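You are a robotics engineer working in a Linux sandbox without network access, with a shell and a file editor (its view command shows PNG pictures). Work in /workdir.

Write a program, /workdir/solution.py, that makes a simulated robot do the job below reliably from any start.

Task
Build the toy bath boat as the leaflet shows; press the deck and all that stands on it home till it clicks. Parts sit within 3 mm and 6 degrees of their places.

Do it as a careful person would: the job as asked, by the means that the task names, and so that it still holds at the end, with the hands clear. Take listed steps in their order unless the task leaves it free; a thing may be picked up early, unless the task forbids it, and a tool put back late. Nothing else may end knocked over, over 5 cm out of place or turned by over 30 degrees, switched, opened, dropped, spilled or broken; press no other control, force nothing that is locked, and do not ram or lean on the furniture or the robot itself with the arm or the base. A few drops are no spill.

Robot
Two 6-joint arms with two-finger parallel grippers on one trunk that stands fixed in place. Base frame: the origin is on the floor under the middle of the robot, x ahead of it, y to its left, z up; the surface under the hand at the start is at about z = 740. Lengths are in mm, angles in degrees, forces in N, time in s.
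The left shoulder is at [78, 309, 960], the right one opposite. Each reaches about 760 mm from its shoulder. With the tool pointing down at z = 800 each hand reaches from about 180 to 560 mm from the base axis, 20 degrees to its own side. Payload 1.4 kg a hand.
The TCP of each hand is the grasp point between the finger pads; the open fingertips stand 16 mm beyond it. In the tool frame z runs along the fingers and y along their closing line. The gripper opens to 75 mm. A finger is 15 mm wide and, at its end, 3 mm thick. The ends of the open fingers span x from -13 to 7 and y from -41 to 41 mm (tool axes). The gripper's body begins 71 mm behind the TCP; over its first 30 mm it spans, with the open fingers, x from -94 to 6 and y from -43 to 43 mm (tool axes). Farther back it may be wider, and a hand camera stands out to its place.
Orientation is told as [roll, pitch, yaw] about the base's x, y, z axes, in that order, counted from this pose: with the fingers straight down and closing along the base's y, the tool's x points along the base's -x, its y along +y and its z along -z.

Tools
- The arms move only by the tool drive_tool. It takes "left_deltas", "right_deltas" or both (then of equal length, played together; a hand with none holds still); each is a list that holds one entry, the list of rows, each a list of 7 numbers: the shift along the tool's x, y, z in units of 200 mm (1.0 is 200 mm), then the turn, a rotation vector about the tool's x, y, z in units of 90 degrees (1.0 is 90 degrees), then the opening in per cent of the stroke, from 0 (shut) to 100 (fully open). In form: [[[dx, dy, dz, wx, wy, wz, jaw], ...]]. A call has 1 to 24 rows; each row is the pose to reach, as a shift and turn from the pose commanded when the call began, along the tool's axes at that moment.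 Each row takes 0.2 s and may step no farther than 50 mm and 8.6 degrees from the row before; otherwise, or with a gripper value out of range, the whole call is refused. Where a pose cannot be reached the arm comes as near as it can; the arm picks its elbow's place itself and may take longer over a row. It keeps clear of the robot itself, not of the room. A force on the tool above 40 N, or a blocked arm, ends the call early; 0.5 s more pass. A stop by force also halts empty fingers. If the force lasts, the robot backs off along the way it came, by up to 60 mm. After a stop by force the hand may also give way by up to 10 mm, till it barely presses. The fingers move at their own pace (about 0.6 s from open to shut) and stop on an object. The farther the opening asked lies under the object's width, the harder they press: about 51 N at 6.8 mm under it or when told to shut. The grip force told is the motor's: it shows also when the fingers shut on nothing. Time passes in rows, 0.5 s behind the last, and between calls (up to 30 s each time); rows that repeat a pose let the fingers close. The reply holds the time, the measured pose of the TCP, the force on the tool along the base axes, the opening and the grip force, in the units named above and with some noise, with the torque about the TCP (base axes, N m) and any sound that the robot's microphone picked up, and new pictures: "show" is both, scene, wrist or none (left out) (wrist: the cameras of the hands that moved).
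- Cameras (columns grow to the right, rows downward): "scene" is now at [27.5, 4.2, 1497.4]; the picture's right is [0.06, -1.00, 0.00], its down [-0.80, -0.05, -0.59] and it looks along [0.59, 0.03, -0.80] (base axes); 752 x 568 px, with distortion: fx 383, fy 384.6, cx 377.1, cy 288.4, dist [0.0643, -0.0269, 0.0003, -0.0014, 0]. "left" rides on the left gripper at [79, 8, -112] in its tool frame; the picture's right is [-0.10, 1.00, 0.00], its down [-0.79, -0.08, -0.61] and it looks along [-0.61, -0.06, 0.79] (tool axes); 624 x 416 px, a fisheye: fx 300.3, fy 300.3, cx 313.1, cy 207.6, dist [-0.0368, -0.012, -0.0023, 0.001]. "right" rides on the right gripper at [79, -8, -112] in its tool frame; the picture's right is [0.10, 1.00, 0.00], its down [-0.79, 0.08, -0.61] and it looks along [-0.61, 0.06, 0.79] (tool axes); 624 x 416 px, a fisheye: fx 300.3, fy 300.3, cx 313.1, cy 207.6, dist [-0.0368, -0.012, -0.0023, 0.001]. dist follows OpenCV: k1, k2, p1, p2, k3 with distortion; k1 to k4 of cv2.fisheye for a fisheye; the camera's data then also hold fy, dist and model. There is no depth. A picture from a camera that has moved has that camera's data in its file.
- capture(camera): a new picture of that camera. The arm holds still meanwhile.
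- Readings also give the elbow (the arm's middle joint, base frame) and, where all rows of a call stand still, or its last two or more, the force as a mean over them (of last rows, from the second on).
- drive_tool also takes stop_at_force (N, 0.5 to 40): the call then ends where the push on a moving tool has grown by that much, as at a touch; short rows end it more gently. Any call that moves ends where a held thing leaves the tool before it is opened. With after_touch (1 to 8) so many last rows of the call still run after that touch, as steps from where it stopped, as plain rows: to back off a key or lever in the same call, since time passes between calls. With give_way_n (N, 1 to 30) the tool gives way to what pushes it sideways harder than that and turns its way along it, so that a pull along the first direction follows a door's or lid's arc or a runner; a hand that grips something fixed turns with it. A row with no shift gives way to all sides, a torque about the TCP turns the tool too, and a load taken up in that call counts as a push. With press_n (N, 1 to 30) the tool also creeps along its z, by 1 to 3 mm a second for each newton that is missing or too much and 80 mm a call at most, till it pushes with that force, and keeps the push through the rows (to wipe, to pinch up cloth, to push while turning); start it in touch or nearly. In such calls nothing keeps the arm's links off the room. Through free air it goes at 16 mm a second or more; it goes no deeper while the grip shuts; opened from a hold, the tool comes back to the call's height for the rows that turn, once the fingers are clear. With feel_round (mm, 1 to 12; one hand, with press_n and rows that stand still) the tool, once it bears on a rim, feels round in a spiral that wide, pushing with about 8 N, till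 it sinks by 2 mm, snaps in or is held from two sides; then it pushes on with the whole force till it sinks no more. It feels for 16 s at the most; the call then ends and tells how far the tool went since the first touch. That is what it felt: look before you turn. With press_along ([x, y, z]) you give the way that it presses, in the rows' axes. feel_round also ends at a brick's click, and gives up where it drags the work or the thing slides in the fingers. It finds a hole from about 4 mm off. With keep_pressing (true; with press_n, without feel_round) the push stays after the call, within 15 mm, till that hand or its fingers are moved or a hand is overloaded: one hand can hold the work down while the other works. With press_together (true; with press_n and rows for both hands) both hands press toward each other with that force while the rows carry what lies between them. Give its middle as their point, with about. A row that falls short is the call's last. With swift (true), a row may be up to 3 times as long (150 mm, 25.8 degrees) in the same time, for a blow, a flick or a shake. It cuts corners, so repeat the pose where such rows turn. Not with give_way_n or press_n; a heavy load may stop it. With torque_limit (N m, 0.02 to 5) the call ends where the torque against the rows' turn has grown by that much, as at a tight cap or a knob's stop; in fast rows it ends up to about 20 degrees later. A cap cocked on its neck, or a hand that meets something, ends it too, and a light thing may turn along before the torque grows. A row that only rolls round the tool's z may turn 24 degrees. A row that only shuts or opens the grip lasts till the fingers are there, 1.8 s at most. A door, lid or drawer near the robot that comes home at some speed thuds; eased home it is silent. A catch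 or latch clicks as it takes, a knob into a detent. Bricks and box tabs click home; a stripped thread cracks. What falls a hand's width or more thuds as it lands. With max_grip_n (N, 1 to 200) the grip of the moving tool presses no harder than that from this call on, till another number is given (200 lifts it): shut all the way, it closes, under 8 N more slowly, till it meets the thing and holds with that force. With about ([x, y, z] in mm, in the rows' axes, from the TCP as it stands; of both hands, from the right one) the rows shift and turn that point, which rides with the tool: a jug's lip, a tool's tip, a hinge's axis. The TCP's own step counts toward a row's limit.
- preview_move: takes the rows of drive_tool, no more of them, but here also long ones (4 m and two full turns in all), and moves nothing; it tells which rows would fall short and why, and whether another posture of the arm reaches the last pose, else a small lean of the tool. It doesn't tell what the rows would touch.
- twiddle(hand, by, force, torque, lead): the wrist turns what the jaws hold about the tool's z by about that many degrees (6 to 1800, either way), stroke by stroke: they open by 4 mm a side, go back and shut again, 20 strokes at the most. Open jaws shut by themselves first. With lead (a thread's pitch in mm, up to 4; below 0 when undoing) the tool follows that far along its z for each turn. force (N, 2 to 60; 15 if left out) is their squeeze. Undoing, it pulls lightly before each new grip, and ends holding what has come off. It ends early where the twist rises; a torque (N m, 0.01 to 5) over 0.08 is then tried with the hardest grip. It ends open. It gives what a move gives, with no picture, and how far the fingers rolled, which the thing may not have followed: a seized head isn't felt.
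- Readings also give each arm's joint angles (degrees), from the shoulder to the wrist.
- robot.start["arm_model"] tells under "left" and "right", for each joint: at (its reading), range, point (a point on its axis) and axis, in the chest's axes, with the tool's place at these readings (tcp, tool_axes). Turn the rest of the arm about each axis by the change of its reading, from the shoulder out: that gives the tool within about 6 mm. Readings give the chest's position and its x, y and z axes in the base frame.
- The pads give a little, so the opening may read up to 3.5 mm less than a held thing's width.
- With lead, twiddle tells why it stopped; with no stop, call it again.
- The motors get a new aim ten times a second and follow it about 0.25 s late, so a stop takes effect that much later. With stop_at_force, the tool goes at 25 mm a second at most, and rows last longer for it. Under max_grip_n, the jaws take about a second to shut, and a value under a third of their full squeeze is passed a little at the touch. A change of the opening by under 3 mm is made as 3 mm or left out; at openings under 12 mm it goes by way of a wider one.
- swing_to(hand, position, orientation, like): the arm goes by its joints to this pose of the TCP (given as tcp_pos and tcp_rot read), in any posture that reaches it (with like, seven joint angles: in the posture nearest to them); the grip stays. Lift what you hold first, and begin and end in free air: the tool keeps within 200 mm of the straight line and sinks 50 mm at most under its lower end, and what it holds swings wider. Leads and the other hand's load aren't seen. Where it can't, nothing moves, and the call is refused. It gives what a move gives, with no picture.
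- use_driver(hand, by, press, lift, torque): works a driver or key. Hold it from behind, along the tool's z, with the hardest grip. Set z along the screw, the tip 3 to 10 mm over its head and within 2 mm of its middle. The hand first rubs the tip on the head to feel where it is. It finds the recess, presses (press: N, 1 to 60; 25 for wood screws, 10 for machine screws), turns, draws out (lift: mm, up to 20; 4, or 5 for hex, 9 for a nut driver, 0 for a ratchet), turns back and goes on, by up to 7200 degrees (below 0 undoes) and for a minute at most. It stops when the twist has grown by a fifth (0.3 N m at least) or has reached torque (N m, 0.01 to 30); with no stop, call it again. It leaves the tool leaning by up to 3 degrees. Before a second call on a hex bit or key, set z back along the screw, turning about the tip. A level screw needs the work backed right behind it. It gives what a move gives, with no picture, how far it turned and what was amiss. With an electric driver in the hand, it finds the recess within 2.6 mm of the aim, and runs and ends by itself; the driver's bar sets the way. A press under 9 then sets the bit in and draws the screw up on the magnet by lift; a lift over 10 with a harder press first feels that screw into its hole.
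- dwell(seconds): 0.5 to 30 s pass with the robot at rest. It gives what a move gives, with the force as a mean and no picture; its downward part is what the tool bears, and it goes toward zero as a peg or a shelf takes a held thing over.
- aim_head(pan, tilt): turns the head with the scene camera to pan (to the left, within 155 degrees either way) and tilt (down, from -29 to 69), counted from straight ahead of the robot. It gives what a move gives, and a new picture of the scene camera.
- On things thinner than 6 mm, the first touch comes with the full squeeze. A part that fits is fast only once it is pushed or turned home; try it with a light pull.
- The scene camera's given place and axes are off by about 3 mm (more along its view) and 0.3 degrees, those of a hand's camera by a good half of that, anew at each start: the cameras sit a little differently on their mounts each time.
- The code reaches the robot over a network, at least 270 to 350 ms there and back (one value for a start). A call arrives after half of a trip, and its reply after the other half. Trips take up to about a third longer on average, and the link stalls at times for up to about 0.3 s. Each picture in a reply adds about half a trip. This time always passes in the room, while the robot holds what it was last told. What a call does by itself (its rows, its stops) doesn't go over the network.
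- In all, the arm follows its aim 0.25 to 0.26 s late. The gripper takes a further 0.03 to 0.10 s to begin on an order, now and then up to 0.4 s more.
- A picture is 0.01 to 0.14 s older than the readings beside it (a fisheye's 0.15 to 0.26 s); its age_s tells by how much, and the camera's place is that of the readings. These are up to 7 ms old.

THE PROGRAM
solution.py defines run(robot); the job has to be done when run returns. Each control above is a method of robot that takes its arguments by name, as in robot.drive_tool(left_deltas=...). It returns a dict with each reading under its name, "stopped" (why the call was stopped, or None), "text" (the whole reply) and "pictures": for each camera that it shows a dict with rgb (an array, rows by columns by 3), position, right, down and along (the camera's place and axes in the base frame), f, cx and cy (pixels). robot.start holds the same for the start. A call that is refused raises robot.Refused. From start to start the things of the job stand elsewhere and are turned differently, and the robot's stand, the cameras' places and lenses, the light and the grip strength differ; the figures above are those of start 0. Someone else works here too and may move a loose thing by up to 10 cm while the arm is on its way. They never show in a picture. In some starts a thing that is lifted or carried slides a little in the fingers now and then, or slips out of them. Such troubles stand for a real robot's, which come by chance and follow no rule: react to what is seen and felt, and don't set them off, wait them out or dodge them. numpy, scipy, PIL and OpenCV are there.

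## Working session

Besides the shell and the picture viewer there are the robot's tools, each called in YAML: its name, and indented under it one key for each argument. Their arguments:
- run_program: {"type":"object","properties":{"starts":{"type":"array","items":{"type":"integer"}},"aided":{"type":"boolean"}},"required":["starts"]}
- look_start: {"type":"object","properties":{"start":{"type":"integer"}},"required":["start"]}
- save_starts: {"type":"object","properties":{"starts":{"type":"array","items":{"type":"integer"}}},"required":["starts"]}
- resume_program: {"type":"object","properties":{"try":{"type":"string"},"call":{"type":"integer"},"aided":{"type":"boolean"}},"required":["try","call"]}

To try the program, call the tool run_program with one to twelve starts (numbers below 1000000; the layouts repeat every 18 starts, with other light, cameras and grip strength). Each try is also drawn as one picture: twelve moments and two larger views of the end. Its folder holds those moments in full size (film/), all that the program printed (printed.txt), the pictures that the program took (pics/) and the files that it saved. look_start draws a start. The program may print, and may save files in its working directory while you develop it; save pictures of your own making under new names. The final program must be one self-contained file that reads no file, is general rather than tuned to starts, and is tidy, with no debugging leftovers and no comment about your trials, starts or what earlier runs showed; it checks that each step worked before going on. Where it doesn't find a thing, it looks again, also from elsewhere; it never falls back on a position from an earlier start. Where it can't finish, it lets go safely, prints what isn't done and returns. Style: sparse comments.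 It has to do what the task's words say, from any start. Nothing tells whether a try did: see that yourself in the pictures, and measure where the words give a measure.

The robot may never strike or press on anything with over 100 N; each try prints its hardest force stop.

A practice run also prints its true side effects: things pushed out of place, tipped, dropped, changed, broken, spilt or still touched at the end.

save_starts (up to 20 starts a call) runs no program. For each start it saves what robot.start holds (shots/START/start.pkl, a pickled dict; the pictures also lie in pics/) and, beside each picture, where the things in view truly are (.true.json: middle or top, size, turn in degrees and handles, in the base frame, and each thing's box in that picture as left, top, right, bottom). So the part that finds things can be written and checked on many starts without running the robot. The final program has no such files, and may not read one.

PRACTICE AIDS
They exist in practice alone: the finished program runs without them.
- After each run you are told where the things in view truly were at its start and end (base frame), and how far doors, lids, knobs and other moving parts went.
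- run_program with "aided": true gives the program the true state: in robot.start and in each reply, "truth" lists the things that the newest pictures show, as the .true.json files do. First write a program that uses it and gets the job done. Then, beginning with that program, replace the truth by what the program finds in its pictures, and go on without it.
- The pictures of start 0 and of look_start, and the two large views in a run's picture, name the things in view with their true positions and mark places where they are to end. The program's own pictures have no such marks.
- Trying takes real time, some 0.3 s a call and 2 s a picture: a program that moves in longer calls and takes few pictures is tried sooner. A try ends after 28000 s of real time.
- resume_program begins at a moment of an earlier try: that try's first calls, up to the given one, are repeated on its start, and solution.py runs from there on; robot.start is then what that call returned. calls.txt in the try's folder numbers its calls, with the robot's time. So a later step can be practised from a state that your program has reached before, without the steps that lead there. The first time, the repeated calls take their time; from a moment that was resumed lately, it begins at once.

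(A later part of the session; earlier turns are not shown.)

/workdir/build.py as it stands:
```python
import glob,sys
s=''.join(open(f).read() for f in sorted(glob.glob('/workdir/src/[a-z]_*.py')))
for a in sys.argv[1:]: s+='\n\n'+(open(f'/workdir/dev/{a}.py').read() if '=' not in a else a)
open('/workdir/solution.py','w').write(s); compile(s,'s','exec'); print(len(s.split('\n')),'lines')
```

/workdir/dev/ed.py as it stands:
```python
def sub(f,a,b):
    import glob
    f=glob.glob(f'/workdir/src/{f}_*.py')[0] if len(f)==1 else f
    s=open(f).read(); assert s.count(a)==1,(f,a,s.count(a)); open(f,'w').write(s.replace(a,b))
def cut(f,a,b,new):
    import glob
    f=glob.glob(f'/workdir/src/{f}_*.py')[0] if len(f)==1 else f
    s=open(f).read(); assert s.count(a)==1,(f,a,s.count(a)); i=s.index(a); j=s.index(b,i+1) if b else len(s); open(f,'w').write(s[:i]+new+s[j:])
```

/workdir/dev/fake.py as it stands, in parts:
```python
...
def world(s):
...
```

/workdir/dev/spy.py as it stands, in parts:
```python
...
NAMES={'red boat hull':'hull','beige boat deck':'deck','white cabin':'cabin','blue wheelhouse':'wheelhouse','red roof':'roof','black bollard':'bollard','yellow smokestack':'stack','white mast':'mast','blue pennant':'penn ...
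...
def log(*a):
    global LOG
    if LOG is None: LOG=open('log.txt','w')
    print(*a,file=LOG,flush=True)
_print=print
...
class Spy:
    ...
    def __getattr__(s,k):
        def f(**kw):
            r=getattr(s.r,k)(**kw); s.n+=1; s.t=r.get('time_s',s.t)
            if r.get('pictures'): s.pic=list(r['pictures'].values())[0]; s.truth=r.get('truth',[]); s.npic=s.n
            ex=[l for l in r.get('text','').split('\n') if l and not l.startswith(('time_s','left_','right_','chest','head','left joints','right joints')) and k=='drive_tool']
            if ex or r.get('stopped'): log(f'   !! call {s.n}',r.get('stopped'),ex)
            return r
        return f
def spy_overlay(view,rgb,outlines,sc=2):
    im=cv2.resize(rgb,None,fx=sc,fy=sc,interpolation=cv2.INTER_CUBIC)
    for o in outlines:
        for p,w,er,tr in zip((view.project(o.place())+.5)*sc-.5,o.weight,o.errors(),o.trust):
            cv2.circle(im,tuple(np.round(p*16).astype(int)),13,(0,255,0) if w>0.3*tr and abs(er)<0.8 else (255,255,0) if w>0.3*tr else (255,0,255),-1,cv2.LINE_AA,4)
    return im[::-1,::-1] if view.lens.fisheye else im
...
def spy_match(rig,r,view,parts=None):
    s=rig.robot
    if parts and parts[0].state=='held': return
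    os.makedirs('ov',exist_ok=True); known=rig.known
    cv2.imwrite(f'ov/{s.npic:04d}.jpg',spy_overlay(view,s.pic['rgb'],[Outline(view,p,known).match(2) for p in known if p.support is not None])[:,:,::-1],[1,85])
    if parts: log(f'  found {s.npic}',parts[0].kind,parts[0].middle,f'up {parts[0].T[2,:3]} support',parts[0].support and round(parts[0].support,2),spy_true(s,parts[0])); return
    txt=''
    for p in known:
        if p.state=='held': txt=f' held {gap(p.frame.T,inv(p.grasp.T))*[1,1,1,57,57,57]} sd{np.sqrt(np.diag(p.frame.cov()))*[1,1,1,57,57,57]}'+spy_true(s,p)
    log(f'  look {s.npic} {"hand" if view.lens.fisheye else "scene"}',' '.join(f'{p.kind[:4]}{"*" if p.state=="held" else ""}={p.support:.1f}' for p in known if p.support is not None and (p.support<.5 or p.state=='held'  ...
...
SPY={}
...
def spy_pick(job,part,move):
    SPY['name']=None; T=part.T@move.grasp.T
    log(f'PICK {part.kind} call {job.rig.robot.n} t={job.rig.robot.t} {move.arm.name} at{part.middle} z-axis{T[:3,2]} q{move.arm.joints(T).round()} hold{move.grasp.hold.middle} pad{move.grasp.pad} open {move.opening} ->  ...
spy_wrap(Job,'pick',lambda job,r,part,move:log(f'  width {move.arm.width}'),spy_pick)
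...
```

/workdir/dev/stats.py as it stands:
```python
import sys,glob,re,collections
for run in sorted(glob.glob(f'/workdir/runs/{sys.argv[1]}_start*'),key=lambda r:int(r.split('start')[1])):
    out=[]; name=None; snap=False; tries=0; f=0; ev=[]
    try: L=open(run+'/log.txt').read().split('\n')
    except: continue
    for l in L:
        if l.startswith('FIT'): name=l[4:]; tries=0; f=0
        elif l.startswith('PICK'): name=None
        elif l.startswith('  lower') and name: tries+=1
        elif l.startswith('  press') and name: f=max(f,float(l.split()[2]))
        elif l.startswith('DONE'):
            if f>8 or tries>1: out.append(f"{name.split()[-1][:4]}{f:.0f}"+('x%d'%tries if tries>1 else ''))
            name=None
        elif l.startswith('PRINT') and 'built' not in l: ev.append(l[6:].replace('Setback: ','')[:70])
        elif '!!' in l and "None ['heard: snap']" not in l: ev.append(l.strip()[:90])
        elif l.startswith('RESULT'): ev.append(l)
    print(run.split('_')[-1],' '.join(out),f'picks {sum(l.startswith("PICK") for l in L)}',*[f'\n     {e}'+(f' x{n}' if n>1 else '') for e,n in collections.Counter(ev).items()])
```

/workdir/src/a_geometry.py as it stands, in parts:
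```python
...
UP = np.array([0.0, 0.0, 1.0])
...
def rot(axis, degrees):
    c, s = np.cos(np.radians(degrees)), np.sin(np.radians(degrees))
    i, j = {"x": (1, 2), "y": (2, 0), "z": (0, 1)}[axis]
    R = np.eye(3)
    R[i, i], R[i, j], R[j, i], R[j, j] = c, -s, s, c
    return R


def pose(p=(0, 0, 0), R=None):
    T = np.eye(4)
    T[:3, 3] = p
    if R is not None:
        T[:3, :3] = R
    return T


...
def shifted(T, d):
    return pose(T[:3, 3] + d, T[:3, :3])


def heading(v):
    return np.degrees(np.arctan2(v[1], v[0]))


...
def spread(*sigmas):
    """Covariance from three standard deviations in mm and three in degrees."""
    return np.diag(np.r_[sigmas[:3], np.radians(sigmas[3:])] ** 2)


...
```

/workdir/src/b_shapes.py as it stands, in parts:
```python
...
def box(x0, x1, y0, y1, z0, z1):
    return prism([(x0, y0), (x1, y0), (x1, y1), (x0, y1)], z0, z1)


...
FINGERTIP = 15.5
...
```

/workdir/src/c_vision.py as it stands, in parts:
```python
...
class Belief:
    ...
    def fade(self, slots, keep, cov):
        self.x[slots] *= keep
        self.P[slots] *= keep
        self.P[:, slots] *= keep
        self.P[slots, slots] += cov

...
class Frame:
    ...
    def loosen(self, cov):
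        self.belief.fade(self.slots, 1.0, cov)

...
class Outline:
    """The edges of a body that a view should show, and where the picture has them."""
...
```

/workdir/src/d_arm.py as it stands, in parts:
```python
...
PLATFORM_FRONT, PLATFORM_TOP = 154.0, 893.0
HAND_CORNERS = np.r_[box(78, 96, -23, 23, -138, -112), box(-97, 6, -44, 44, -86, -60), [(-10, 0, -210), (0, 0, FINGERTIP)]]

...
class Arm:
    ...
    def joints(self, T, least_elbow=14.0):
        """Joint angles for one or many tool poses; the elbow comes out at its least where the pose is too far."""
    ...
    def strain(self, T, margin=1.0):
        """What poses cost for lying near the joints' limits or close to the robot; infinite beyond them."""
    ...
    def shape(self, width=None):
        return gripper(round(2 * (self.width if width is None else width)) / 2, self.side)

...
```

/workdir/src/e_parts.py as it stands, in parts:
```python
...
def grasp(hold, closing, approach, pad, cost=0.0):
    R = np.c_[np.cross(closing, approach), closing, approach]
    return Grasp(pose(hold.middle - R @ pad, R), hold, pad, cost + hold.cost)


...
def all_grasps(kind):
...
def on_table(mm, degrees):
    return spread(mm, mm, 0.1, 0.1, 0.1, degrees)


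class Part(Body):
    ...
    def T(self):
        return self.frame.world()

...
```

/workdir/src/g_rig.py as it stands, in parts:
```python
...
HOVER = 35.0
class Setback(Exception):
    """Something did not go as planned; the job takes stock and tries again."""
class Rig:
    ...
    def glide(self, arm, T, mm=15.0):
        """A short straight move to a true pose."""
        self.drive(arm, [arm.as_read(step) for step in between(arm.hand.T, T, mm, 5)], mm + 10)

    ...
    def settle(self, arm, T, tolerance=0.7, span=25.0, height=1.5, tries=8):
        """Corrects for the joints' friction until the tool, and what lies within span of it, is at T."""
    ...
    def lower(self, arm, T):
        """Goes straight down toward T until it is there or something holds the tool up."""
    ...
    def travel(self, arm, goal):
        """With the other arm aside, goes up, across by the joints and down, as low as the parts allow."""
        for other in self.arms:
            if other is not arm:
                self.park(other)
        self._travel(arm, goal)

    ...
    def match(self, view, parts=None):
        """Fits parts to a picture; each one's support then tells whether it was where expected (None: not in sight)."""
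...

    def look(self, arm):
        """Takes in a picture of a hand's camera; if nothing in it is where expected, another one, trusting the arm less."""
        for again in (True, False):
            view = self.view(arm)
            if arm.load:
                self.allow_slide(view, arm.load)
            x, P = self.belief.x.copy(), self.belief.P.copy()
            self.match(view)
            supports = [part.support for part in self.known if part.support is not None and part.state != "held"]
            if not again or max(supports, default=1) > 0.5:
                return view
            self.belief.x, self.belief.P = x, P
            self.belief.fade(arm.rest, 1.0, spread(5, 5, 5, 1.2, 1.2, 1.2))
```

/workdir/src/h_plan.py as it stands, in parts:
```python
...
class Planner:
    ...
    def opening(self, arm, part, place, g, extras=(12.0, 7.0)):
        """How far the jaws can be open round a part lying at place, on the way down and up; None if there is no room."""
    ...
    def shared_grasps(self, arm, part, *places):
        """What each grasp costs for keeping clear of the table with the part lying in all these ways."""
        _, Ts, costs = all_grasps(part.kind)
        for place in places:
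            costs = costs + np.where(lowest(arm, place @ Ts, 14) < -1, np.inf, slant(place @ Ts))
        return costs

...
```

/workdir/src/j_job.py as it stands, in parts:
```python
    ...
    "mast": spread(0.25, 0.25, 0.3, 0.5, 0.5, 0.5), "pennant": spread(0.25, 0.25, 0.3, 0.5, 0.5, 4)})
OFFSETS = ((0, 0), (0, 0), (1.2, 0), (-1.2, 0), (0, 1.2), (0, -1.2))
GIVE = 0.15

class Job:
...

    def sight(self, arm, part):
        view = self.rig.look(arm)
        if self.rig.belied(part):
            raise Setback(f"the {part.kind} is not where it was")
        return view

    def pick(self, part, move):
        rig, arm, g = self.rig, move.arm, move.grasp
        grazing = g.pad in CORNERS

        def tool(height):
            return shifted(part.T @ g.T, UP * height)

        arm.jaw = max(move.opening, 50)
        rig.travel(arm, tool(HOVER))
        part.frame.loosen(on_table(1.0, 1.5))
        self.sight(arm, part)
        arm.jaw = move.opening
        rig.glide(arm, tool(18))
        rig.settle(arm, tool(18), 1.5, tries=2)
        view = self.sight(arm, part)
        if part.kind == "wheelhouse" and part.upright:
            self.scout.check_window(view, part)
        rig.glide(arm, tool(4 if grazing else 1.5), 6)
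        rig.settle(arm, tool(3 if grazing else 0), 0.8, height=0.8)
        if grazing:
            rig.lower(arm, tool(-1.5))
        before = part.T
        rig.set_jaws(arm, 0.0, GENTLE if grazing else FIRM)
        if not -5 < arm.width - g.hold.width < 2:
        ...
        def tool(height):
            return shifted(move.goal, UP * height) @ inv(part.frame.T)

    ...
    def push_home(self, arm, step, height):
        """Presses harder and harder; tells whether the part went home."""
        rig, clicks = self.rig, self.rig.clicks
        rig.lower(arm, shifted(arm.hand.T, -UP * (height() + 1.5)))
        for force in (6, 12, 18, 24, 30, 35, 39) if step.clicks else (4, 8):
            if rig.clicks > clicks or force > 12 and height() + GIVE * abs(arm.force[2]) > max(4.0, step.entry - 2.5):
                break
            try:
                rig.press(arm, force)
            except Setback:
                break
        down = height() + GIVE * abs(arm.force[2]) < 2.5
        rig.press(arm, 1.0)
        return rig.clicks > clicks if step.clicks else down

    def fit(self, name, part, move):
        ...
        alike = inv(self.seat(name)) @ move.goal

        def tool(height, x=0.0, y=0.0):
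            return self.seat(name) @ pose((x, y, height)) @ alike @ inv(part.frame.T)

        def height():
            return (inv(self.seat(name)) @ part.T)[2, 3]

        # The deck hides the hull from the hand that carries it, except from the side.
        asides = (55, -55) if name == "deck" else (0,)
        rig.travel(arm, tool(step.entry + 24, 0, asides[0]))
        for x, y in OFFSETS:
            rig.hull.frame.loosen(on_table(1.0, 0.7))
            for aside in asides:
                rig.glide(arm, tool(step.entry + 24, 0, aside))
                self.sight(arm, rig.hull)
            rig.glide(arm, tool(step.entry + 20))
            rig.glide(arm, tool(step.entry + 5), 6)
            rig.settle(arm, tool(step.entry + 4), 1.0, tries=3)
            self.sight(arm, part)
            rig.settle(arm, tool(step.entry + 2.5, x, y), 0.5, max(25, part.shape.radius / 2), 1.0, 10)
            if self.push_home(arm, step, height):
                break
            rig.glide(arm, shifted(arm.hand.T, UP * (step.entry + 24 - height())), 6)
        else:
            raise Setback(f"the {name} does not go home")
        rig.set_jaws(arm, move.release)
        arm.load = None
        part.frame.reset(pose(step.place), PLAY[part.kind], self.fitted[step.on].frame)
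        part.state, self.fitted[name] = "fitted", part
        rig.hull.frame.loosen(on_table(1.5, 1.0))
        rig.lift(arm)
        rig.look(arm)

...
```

```bash
cd /workdir/dev && cat > e1.py <<'E'
from ed import *
sub('d','[(-10, 0, -210), (0, 0, FINGERTIP)]]','box(-77, -10, -33, 33, -212, -210)[:4], [(0, 0, FINGERTIP)]]')
sub('j','''OFFSETS = ((0, 0), (0, 0), (1.2, 0), (-1.2, 0), (0, 1.2), (0, -1.2))
''','''OFFSETS = ((0, 0), (0, 0), (0, 1.2), (0, -1.2), (1.2, 0), (-1.2, 0))
# The heights over their places at which the paddle wheels pass the hull's rim, and the deck passes between them.
NARROWS = {"axle": 38.0, "deck": 16.0}
''')
sub('j','''    def sight(self, arm, part):
        view = self.rig.look(arm)
''','''    def sight(self, arm, part):
        if part.state == "loose":
            part.frame.loosen(on_table(1.0, 0.7 if part is self.rig.hull else 1.5))
        view = self.rig.look(arm)
''')
sub('j','''        part.frame.loosen(on_table(1.0, 1.5))
        self.sight(arm, part)
''','''        self.sight(arm, part)
''')
cut('j','        # The deck hides the hull','        else:\n            raise Setback(f"the {name} does not go home")','''        # The deck hides the hull from the hand that carries it, except from the side.
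        asides, top = (55, -55) if name == "deck" else (0,), NARROWS.get(name, step.entry)
        rig.travel(arm, tool(top + 24, 0, asides[0]))
        for x, y in OFFSETS:
            for aside in asides:
                rig.glide(arm, tool(top + 24, 0, aside))
                self.sight(arm, rig.hull)
            rig.glide(arm, tool(top + 20))
            rig.glide(arm, tool(top + 5), 6)
            rig.settle(arm, tool(top + 4), 1.0, tries=3)
            self.sight(arm, part)
            if name in NARROWS:
                wheels = self.fitted["axle"].frame.T[1, 3] if name == "deck" else 0.0
                rig.settle(arm, tool(top + 2.5, 0, wheels + y), 0.7, 45)
                rig.lower(arm, tool(step.entry + 3.5, 0, wheels / 2 + y))
                self.sight(arm, part)
            if height() < step.entry + 6 or name not in NARROWS:
                rig.settle(arm, tool(step.entry + 2.5, x, y), 0.5, max(25, part.shape.radius / 2), 1.0, 10)
                if self.push_home(arm, step, height):
                    break
            rig.glide(arm, shifted(arm.hand.T, UP * (top + 24 - height())), 6)
''')
sub('j','''            if rig.clicks > clicks or force > 12 and height() + GIVE * abs(arm.force[2]) > max(4.0, step.entry - 2.5):
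''','''            above = height() + GIVE * abs(arm.force[2])
            if rig.clicks > clicks or above > (step.entry + 4 if force <= 12 else max(4.0, step.entry - 2.5)):
''')
sub('g','''    def look(self, arm):
''','''    def follow_wheels(self, view, axle):
        """The axle spins freely in its notches; takes the turn of its paddles that suits the picture."""
        def support(T):
            axle.frame.base = T
            return Outline(view, axle, self.known).match(2).support()

        axle.frame.base = max([axle.frame.base @ pose(R=rot("y", a)) for a in range(-20, 25, 5)], key=support)
        axle.frame.loosen(spread(0.1, 0.5, 0, 0, 3, 0))
        self.match(view, [axle])

    def look(self, arm):
''')
sub('g','''            if not again or max(supports, default=1) > 0.5:
                return view
            self.belief.x, self.belief.P = x, P
            self.belief.fade(arm.rest, 1.0, spread(5, 5, 5, 1.2, 1.2, 1.2))
''','''            if not again or max(supports, default=1) > 0.5:
                break
            self.belief.x, self.belief.P = x, P
            self.belief.fade(arm.rest, 1.0, spread(5, 5, 5, 1.2, 1.2, 1.2))
        for part in self.known:
            if part.kind == "axle" and part.state == "fitted" and part.support is not None and part.support < 0.6:
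                self.follow_wheels(view, part)
            elif part.state == "loose":
                part.frame.loosen(on_table(0.15, 0.15))
        return view
''')
sub('stats.py','''elif '!!' in l and "None ['heard: snap']" not in l: ev.append(l.strip()[:90])''','''elif '!!' in l and "None ['heard: snap']" not in l and "None ['stops so" not in l and "None ['heard: snap', 'stops so" not in l: ev.append(l.strip()[:110])
        elif l.startswith('MOVED'): ev.append(l[:90])''')
sub('stats.py',"for e,n in collections.Counter(ev).items()])","for e,n in list(collections.Counter(ev).items())[:14]])")
sub('spy.py',"s.npic=s.n\n","s.npic=s.n; spy_moved(s)\n")
sub('spy.py',"def spy_overlay(",'''SEENAT={}; TOUCHED=set()
def spy_moved(s):
    for t in s.truth:
        k=NAMES.get(t['name'],t['name']); c=np.array(t['centre'],float); L=SEENAT.setdefault(k,[])
        if len(L)<(2 if k in('bollard','ring','stack') else 1) and all(np.linalg.norm(c-p)>10 for p in L): L.append(c); continue
        i=int(np.argmin([np.linalg.norm(c-p) for p in L])); d=np.linalg.norm(c-L[i])
        if d>8 and k not in TOUCHED: log(f'MOVED {k} by {d:.0f} call {s.n} to {c} tilt {t.get("tilt")}')
        L[i]=c
def spy_overlay(''')
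sub('spy.py',"    SPY['name']=None; T=part.T@move.grasp.T\n","    SPY['name']=None; T=part.T@move.grasp.T; TOUCHED.clear(); TOUCHED.update([part.kind]+(['bollard','ring','stack'] if 0 else []))\n")
sub('spy.py',"if parts and parts[0].state=='held': return","if parts and parts[0].state in('held','fitted'): return")
E
python e1.py && cd .. && python build.py spy && cat dev/all.sh && cat dev/fake.py | head -50
```

```text
2115 lines
(OMP_NUM_THREADS=1 python fake.py 0 1 2 3 4 5 6 7 8 > /tmp/f1 2>&1 &  OMP_NUM_THREADS=1 python fake.py 9 10 11 12 13 14 15 16 17 > /tmp/f2 2>&1; wait); cat /tmp/f1 /tmp/f2 | sed 's/ +[lr]//g'
import sys; sys.path.insert(0,'/workdir'); import pickle,json,time
import solution
from solution import *
solution.LOG=open('/dev/null','w')
class R: pass
def world(s):
    r=R(); r.start=pickle.load(open(f'/workdir/shots/{s}/start.pkl','rb')); r.Refused=KeyError
    job=Job(Spy(r)); T={}
    for c in ('scene','left','right'):
        tr=json.load(open(f'/workdir/shots/{s}/pics/000_{c}.true.json'))['things']
        for t in tr: T[(t['name'],tuple(t['centre']))]=t
    for t in T.values():
        if t['name'] in NAMES: next(p for p in job.rig.parts if p.kind==NAMES[t['name']] and p.state=='lost').lay(truth_pose(t),1.5,2)
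        if t['name']=='white mast': M=rot('z',t['yaw']); job.rig.board.lay(pose(np.r_[t['centre'][:2],740]+M@[40.5,0,0],M),1,1)
    return job
if __name__=='__main__':
  for s in map(int,sys.argv[1:]):
    job=world(s); rig=job.rig; out=[]; lost=[p.kind for p in rig.parts if p.state=='lost']
    def pick(part,move):
        T=part.T@move.grasp.T; U=move.goal@move.grasp.T; job._t=f"{part.kind[:4]}:{move.arm.name[0]}{angle(T[:3,2],-UP):.0f}>{angle(U[:3,2],-UP):.0f}"+(f"p{list(PAD_POINTS).index(move.grasp.pad)}" if move.grasp.pad not in (DEEP,SHORT) else '')+(f"h{[h is move.grasp.hold for h in KINDS[part.kind].holds].index(True)}" if move.grasp.hold.cost>1 else '')+f'({move.cost:.1f})'; part.origin=part.middle
    def put(part,move): out.append(job._t); part.lay(resting(part.shape,part.shape.toppled(move.goal[:3,:3]),apply(move.goal,part.shape.middle)),1,1)
    def drag(part,arm,T,stroke): out.append(f'DRAG-{part.kind}:{arm.name[0]}{angle(T[:3,2],-UP):.0f}'); part.lay(shifted(part.T,stroke*.6),1,1)
    def fit(name,part,move): part.frame.reset(inv(job.fitted[STEPS[name].on].T)@move.goal,PLAY[0],job.fitted[STEPS[name].on].frame); part.state='fitted'; job.fitted[name]=part; out.append('+'+move.arm.name[0])
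    def inspect(part):
        if not list(itertools.islice(job.planner.lookouts(part.middle,part.shape.radius,[part,rig.board]),1)): out.append('NOLOOK-'+part.kind)
    def find(kind):
        r=[p for p in rig.known if p.kind==kind and p.state=='loose']
        if not r: raise Setback('unknown')
        return r
    job.pick,job.put,job.drag,job.fit,job.scout.inspect,job.scout.find=pick,put,drag,fit,inspect,find
    t=time.time()
    for name in ['hull']+list(STEPS):
        try: job.moor() if name=='hull' else job.add(name)
        except Setback as e:
            out.append(f'SETBACK({name} {e})')
            if name in('hull','deck','cabin','wheelhouse','roof','mast'): break
    solution._print(s,lost,' '.join(out),f'{time.time()-t:.0f}s',flush=True)
```

```bash
cd /workdir/dev && cat > e1.py <<'E'
from ed import *
sub('j','''        if part.state == "loose":
            part.frame.loosen(on_table(1.0, 0.7 if part is self.rig.hull else 1.5))
''','')
sub('j','''        rig.travel(arm, tool(HOVER))
        self.sight(arm, part)
''','''        rig.travel(arm, tool(HOVER))
        part.frame.loosen(on_table(1.0, 1.5))
        self.sight(arm, part)
''')
sub('j','''        view = self.sight(arm, part)
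        if part.kind == "wheel''','''        part.frame.loosen(on_table(0.7, 1.0))
        view = self.sight(arm, part)
        if part.kind == "wheel''')
sub('j','''        for x, y in OFFSETS:
''','''        for x, y in OFFSETS:
            rig.hull.frame.loosen(on_table(1.0, 0.7))
''')
E
python e1.py && cd .. && python build.py spy && cd dev && time bash all.sh | cut -c1-330
```

```text
2116 lines
0 [] deck:l0>0(3.2) hull:r55>55p2h4(11.0) hull:l5>5(0.0) ball:l40>40(2.8) cabi:r45>45(2.1) stac:r50>40(3.0) stac:r15>17(4.2) stac:r45>45(2.6) whee:r0>0(3.0) whee:r35>55p3(2.7) mast:r30>30(1.3) penn:r53>33p5(13.5) 14s
1 [] hull:r15>15(0.2) ball:l55>55(3.5) axle:l45>45(2.4) deck:r60>60h3(9.6) boll:l30>30(1.2) ring:r50>50p2(3.7) cabi:r55>55(3.5) stac:l21>20(5.5) stac:l30>60(3.0) stac:r33>60p3(6.0) whee:r55>35p2(2.7) mast:r35>35(1.3) penn:r1>1(11.2) penn:r53>33p5(10.8) 34s
2 [] stac:r45>45(3.0) beac:r0>0(0.7) hull:l0>0(0.0) ring:l35>35p2(2.9) cabi:l0>0(0.3) stac:l8>0(6.9) stac:l0>0(3.2) stac:l45>45(2.8) whee:l55>55p2(8.6) whee:l35>55p3(2.6) roof:l35>35p2(2.5) mast:l35>35(1.3) penn:l53>33p5(11.6) 51s
3 [] cabi:r0>0(0.8) hull:l0>0(0.0) ball:l25>25(1.2) ring:l50>50p2(4.1) stac:r8>0(4.0) stac:r30>60(3.1) DRAG-stack:l72 DRAG-stack:l66 DRAG-stack:l58 stac:l54>56p5(17.9) stac:r50>40(4.2) whee:l55>35p2(3.5) roof:l35>35p2(2.4) mast:r40>40(1.9) penn:r53>33p5(11.0) 63s
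4 [] ball:r10>10(1.2) cabi:l0>0(1.7) hull:l15>15(1.5) deck:l50>50(5.2) boll:l45>45(1.9) stac:r45>45(4.4) stac:r12>10(4.0) stac:r45>45(2.6) whee:l55>55p2(9.2) whee:l35>55p3(2.6) mast:r30>30(1.1) penn:r49>49p2(14.1) penn:r53>33p5(10.8) 8s
5 [] deck:r5>5(2.9) hull:l50>50h3(5.9) hull:r5>5(0.0) ball:r25>25(1.3) boll:l30>30(1.1) stac:r21>20(5.3) stac:r30>60(2.9) stac:r30>60(3.6) whee:r10>10(2.7) whee:r55>35p2(2.5) mast:r45>45(1.9) penn:r19>19p2(12.4) penn:r53>33p5(10.8) 8s
6 [] boll:r0>0(0.6) roof:l10>10(1.1) hull:l20>20(0.4) ball:l25>25(0.8) axle:l25>25(0.9) deck:r40>40(5.0) ring:r50>50p2(4.1) stac:r30>60(3.6) stac:r35>36p2(5.9) stac:r30>60(2.8) DRAG-wheelhouse:r48 DRAG-wheelhouse:r48 whee:r40>40(5.1) whee:r35>55p3(2.6) mast:r30>30(1.3) penn:r36>53p6(10.9) 25s
7 [] ball:l0>0(0.4) ring:l5>5(1.0) whee:l55>35p2(3.5) hull:r15>15(1.5) hull:l0>0(0.0) deck:r30>30(4.0) ring:l35>35p2(2.9) cabi:r5>5(0.6) stac:r30>60(2.9) stac:r10>12(3.8) stac:r45>45(2.6) penn:r36>53p6(11.1) 5s
8 [] cabi:r0>0(1.1) hull:r25>25(1.9) axle:l45>45(3.2) deck:l30>30p2(4.9) stac:r45>45(3.2) stac:r45>45(2.8) whee:l55>35p2(3.2) beac:l50>50p2(3.4) mast:r45>45(2.2) penn:r36>53p6(11.1) 3s
9 [] cabi:r10>10(1.2) stac:r8>0(5.0) stac:r9>5(4.9) whee:l0>0(3.5) hull:r45>45h4(4.3) deck:l25>25(3.1) stac:r0>0(4.3) stac:r45>45(3.6) stac:r45>45(2.8) whee:l55>35p2(2.6) beac:r50>50p2(4.1) penn:r1>1(11.3) penn:r53>33p5(10.8) 25s
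10 [] deck:l40>40(3.0) hull:r5>5(0.1) axle:l30>30(2.4) boll:l30>30(1.2) cabi:r10>10(1.2) stac:r9>5(3.9) stac:r45>45(2.8) stac:r45>45(3.3) whee:r55>35p2(2.7) penn:r19>19p2(12.7) penn:r53>33p5(10.9) 38s
11 [] ball:l10>10(0.8) cabi:r5>5(1.1) hull:r25>25(0.5) axle:l50>50p2(5.9) stac:r0>8(4.0) stac:r45>45(2.8) stac:r30>60(3.3) whee:l55>35p2(3.0) mast:r35>35(1.4) penn:r4>4(11.7) penn:r53>33p5(10.8) 12s
12 [] hull:l0>0(1.0) hull:l0>0(0.0) axle:l55>55p5(10.0) deck:l25>25p2(4.0) ring:l30>30p2(2.6) ring:l35>35p2(3.0) cabi:l50>50p2h1(5.6) stac:l0>8(3.9) stac:l45>45(3.1) stac:l21>20(5.2) stac:l30>60(2.9) whee:r20>20(3.3) whee:r35>55p3(2.6) roof:l10>10(1.9) mast:l55>55(2.6) penn:r1>1(11.3) penn:r36>53p6(10.8) 40s
13 [] boll:l0>0(0.3) ring:r0>0(1.4) hull:r0>0(0.0) deck:l35>35(4.2) stac:l36>35p2(6.0) stac:l30>60(3.0) stac:r45>45(3.6) whee:r25>57(5.2) roof:r30>30p2(2.5) beac:r25>25p3(1.8) penn:l54>54p5(20.2) penn:r36>53p6(11.8) 22s
14 [] cabi:r0>0(0.6) beac:l0>0(1.2) hull:l0>0(0.0) ball:l45>45(2.3) axle:l30>30(2.3) boll:l35>35(1.2) stac:r8>0(4.3) stac:r30>60(3.3) stac:r52>40p2(7.0) whee:r55>35p2(2.8) penn:l41>41p2(14.0) penn:l53>33p5(10.9) 14s
15 [] stac:l0>8(3.8) beac:r0>0(0.7) hull:l5>5(0.0) ball:l50>50(3.7) axle:l45>45(3.9) deck:r45>45p2(6.0) stac:l5>5(3.4) stac:l45>45(2.8) stac:r23>15p4(9.4) stac:r45>45(2.6) DRAG-wheelhouse:r58 whee:r50>50(6.4) whee:l55>35p2(2.5) DRAG-roof:r66 DRAG-roof:r72 roof:r55>55p2h2(8.6) mast:r30>30(1.2) penn:r6>6(11.3) penn:r53>33p5(10.8) 
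16 [] deck:l20>20(3.4) cabi:r0>0(1.1) stac:r8>0(4.8) hull:r0>0(0.0) ball:l25>25(1.6) stac:r30>60(3.5) stac:r45>45(2.9) DRAG-wheelhouse:r48 DRAG-wheelhouse:r48 whee:r20>20p5(11.2) whee:r35>55p3(2.6) roof:r35>35p2(2.8) penn:r1>1(11.3) penn:r53>33p5(10.8) 15s
17 [] stac:r17>15(4.1) whee:l55>35p2(3.6) hull:l0>0(1.3) hull:l5>5(0.1) ball:l10>10(1.1) boll:l35>35(1.3) ring:l35>35p2(2.9) cabi:r5>5(0.7) stac:r45>45(3.2) stac:r45>45(2.6) beac:r50>50p2(3.6) mast:l40>40(1.5) penn:l24>24p5(18.7) penn:l36>53p6(10.8) 7s
real	3m31.309s
user	6m36.113s
sys	0m22.179s
```

```bash
cd /workdir/dev && cat > t31.py <<'E'
from fake import *
for s in (6,16,15,4):
    job=world(s); rig=job.rig
    p=[p for p in rig.parts if p.kind=='wheelhouse'][0]
    solution._print(s,p.middle,[np.linalg.norm((a.foot-p.middle)[:2]).round() for a in rig.arms],'zaxis heading',heading(p.T[:3,2]),'radial',[heading(p.middle-a.foot).round() for a in rig.arms])
    grasps,Ts,_=all_grasps('wheelhouse')
    for arm in rig.arms:
        c=job.planner.shared_grasps(arm,p,p.T)+arm.strain(p.T@Ts)
        ks=[k for k in np.argsort(c) if np.isfinite(c[k])]
        ok=[k for k in ks[:200] if job.planner.opening(arm,p,p.T,grasps[k])]
        solution._print(arm.name,len(ks),len(ok),[(round(c[k],1),arm.joints(p.T@Ts[k]).round()) for k in ok[:2]],[(round(c[k],1),arm.joints(p.T@Ts[k]).round()) for k in ks[:1]])
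E
python t31.py
```

```text
6 [ 658. -133.  753.] [np.float64(738.0), np.float64(621.0)] zaxis heading 72.99999999999997 radial [np.float64(-36.0), np.float64(16.0)]
left 0 0 [] []
right 4 0 [] [(np.float64(3.6), array([  6.,  83.,  30.,  39.,  41., -54.]))]
16 [ 631. -240.  753.] [np.float64(786.0), np.float64(574.0)] zaxis heading -80.00000000000001 radial [np.float64(-43.0), np.float64(6.0)]
left 0 0 [] []
right 0 0 [] []
15 [697. -19. 753.] [np.float64(712.0), np.float64(696.0)] zaxis heading 40.0 radial [np.float64(-27.0), np.float64(24.0)]
left 0 0 [] []
right 4 0 [] [(np.float64(3.1), array([ 21.,  82.,  36.,   9.,  74., -11.]))]
4 [688.  21. 753.] [np.float64(687.0), np.float64(705.0)] zaxis heading 2.999999999999985 radial [np.float64(-24.0), np.float64(27.0)]
left 4 0 [] [(np.float64(3.4), array([ 29.,  83.,  33.,  14., 116.,  20.]))]
right 0 0 [] []
```

```bash
cd /workdir
python build.py spy
```

```text
2116 lines
```

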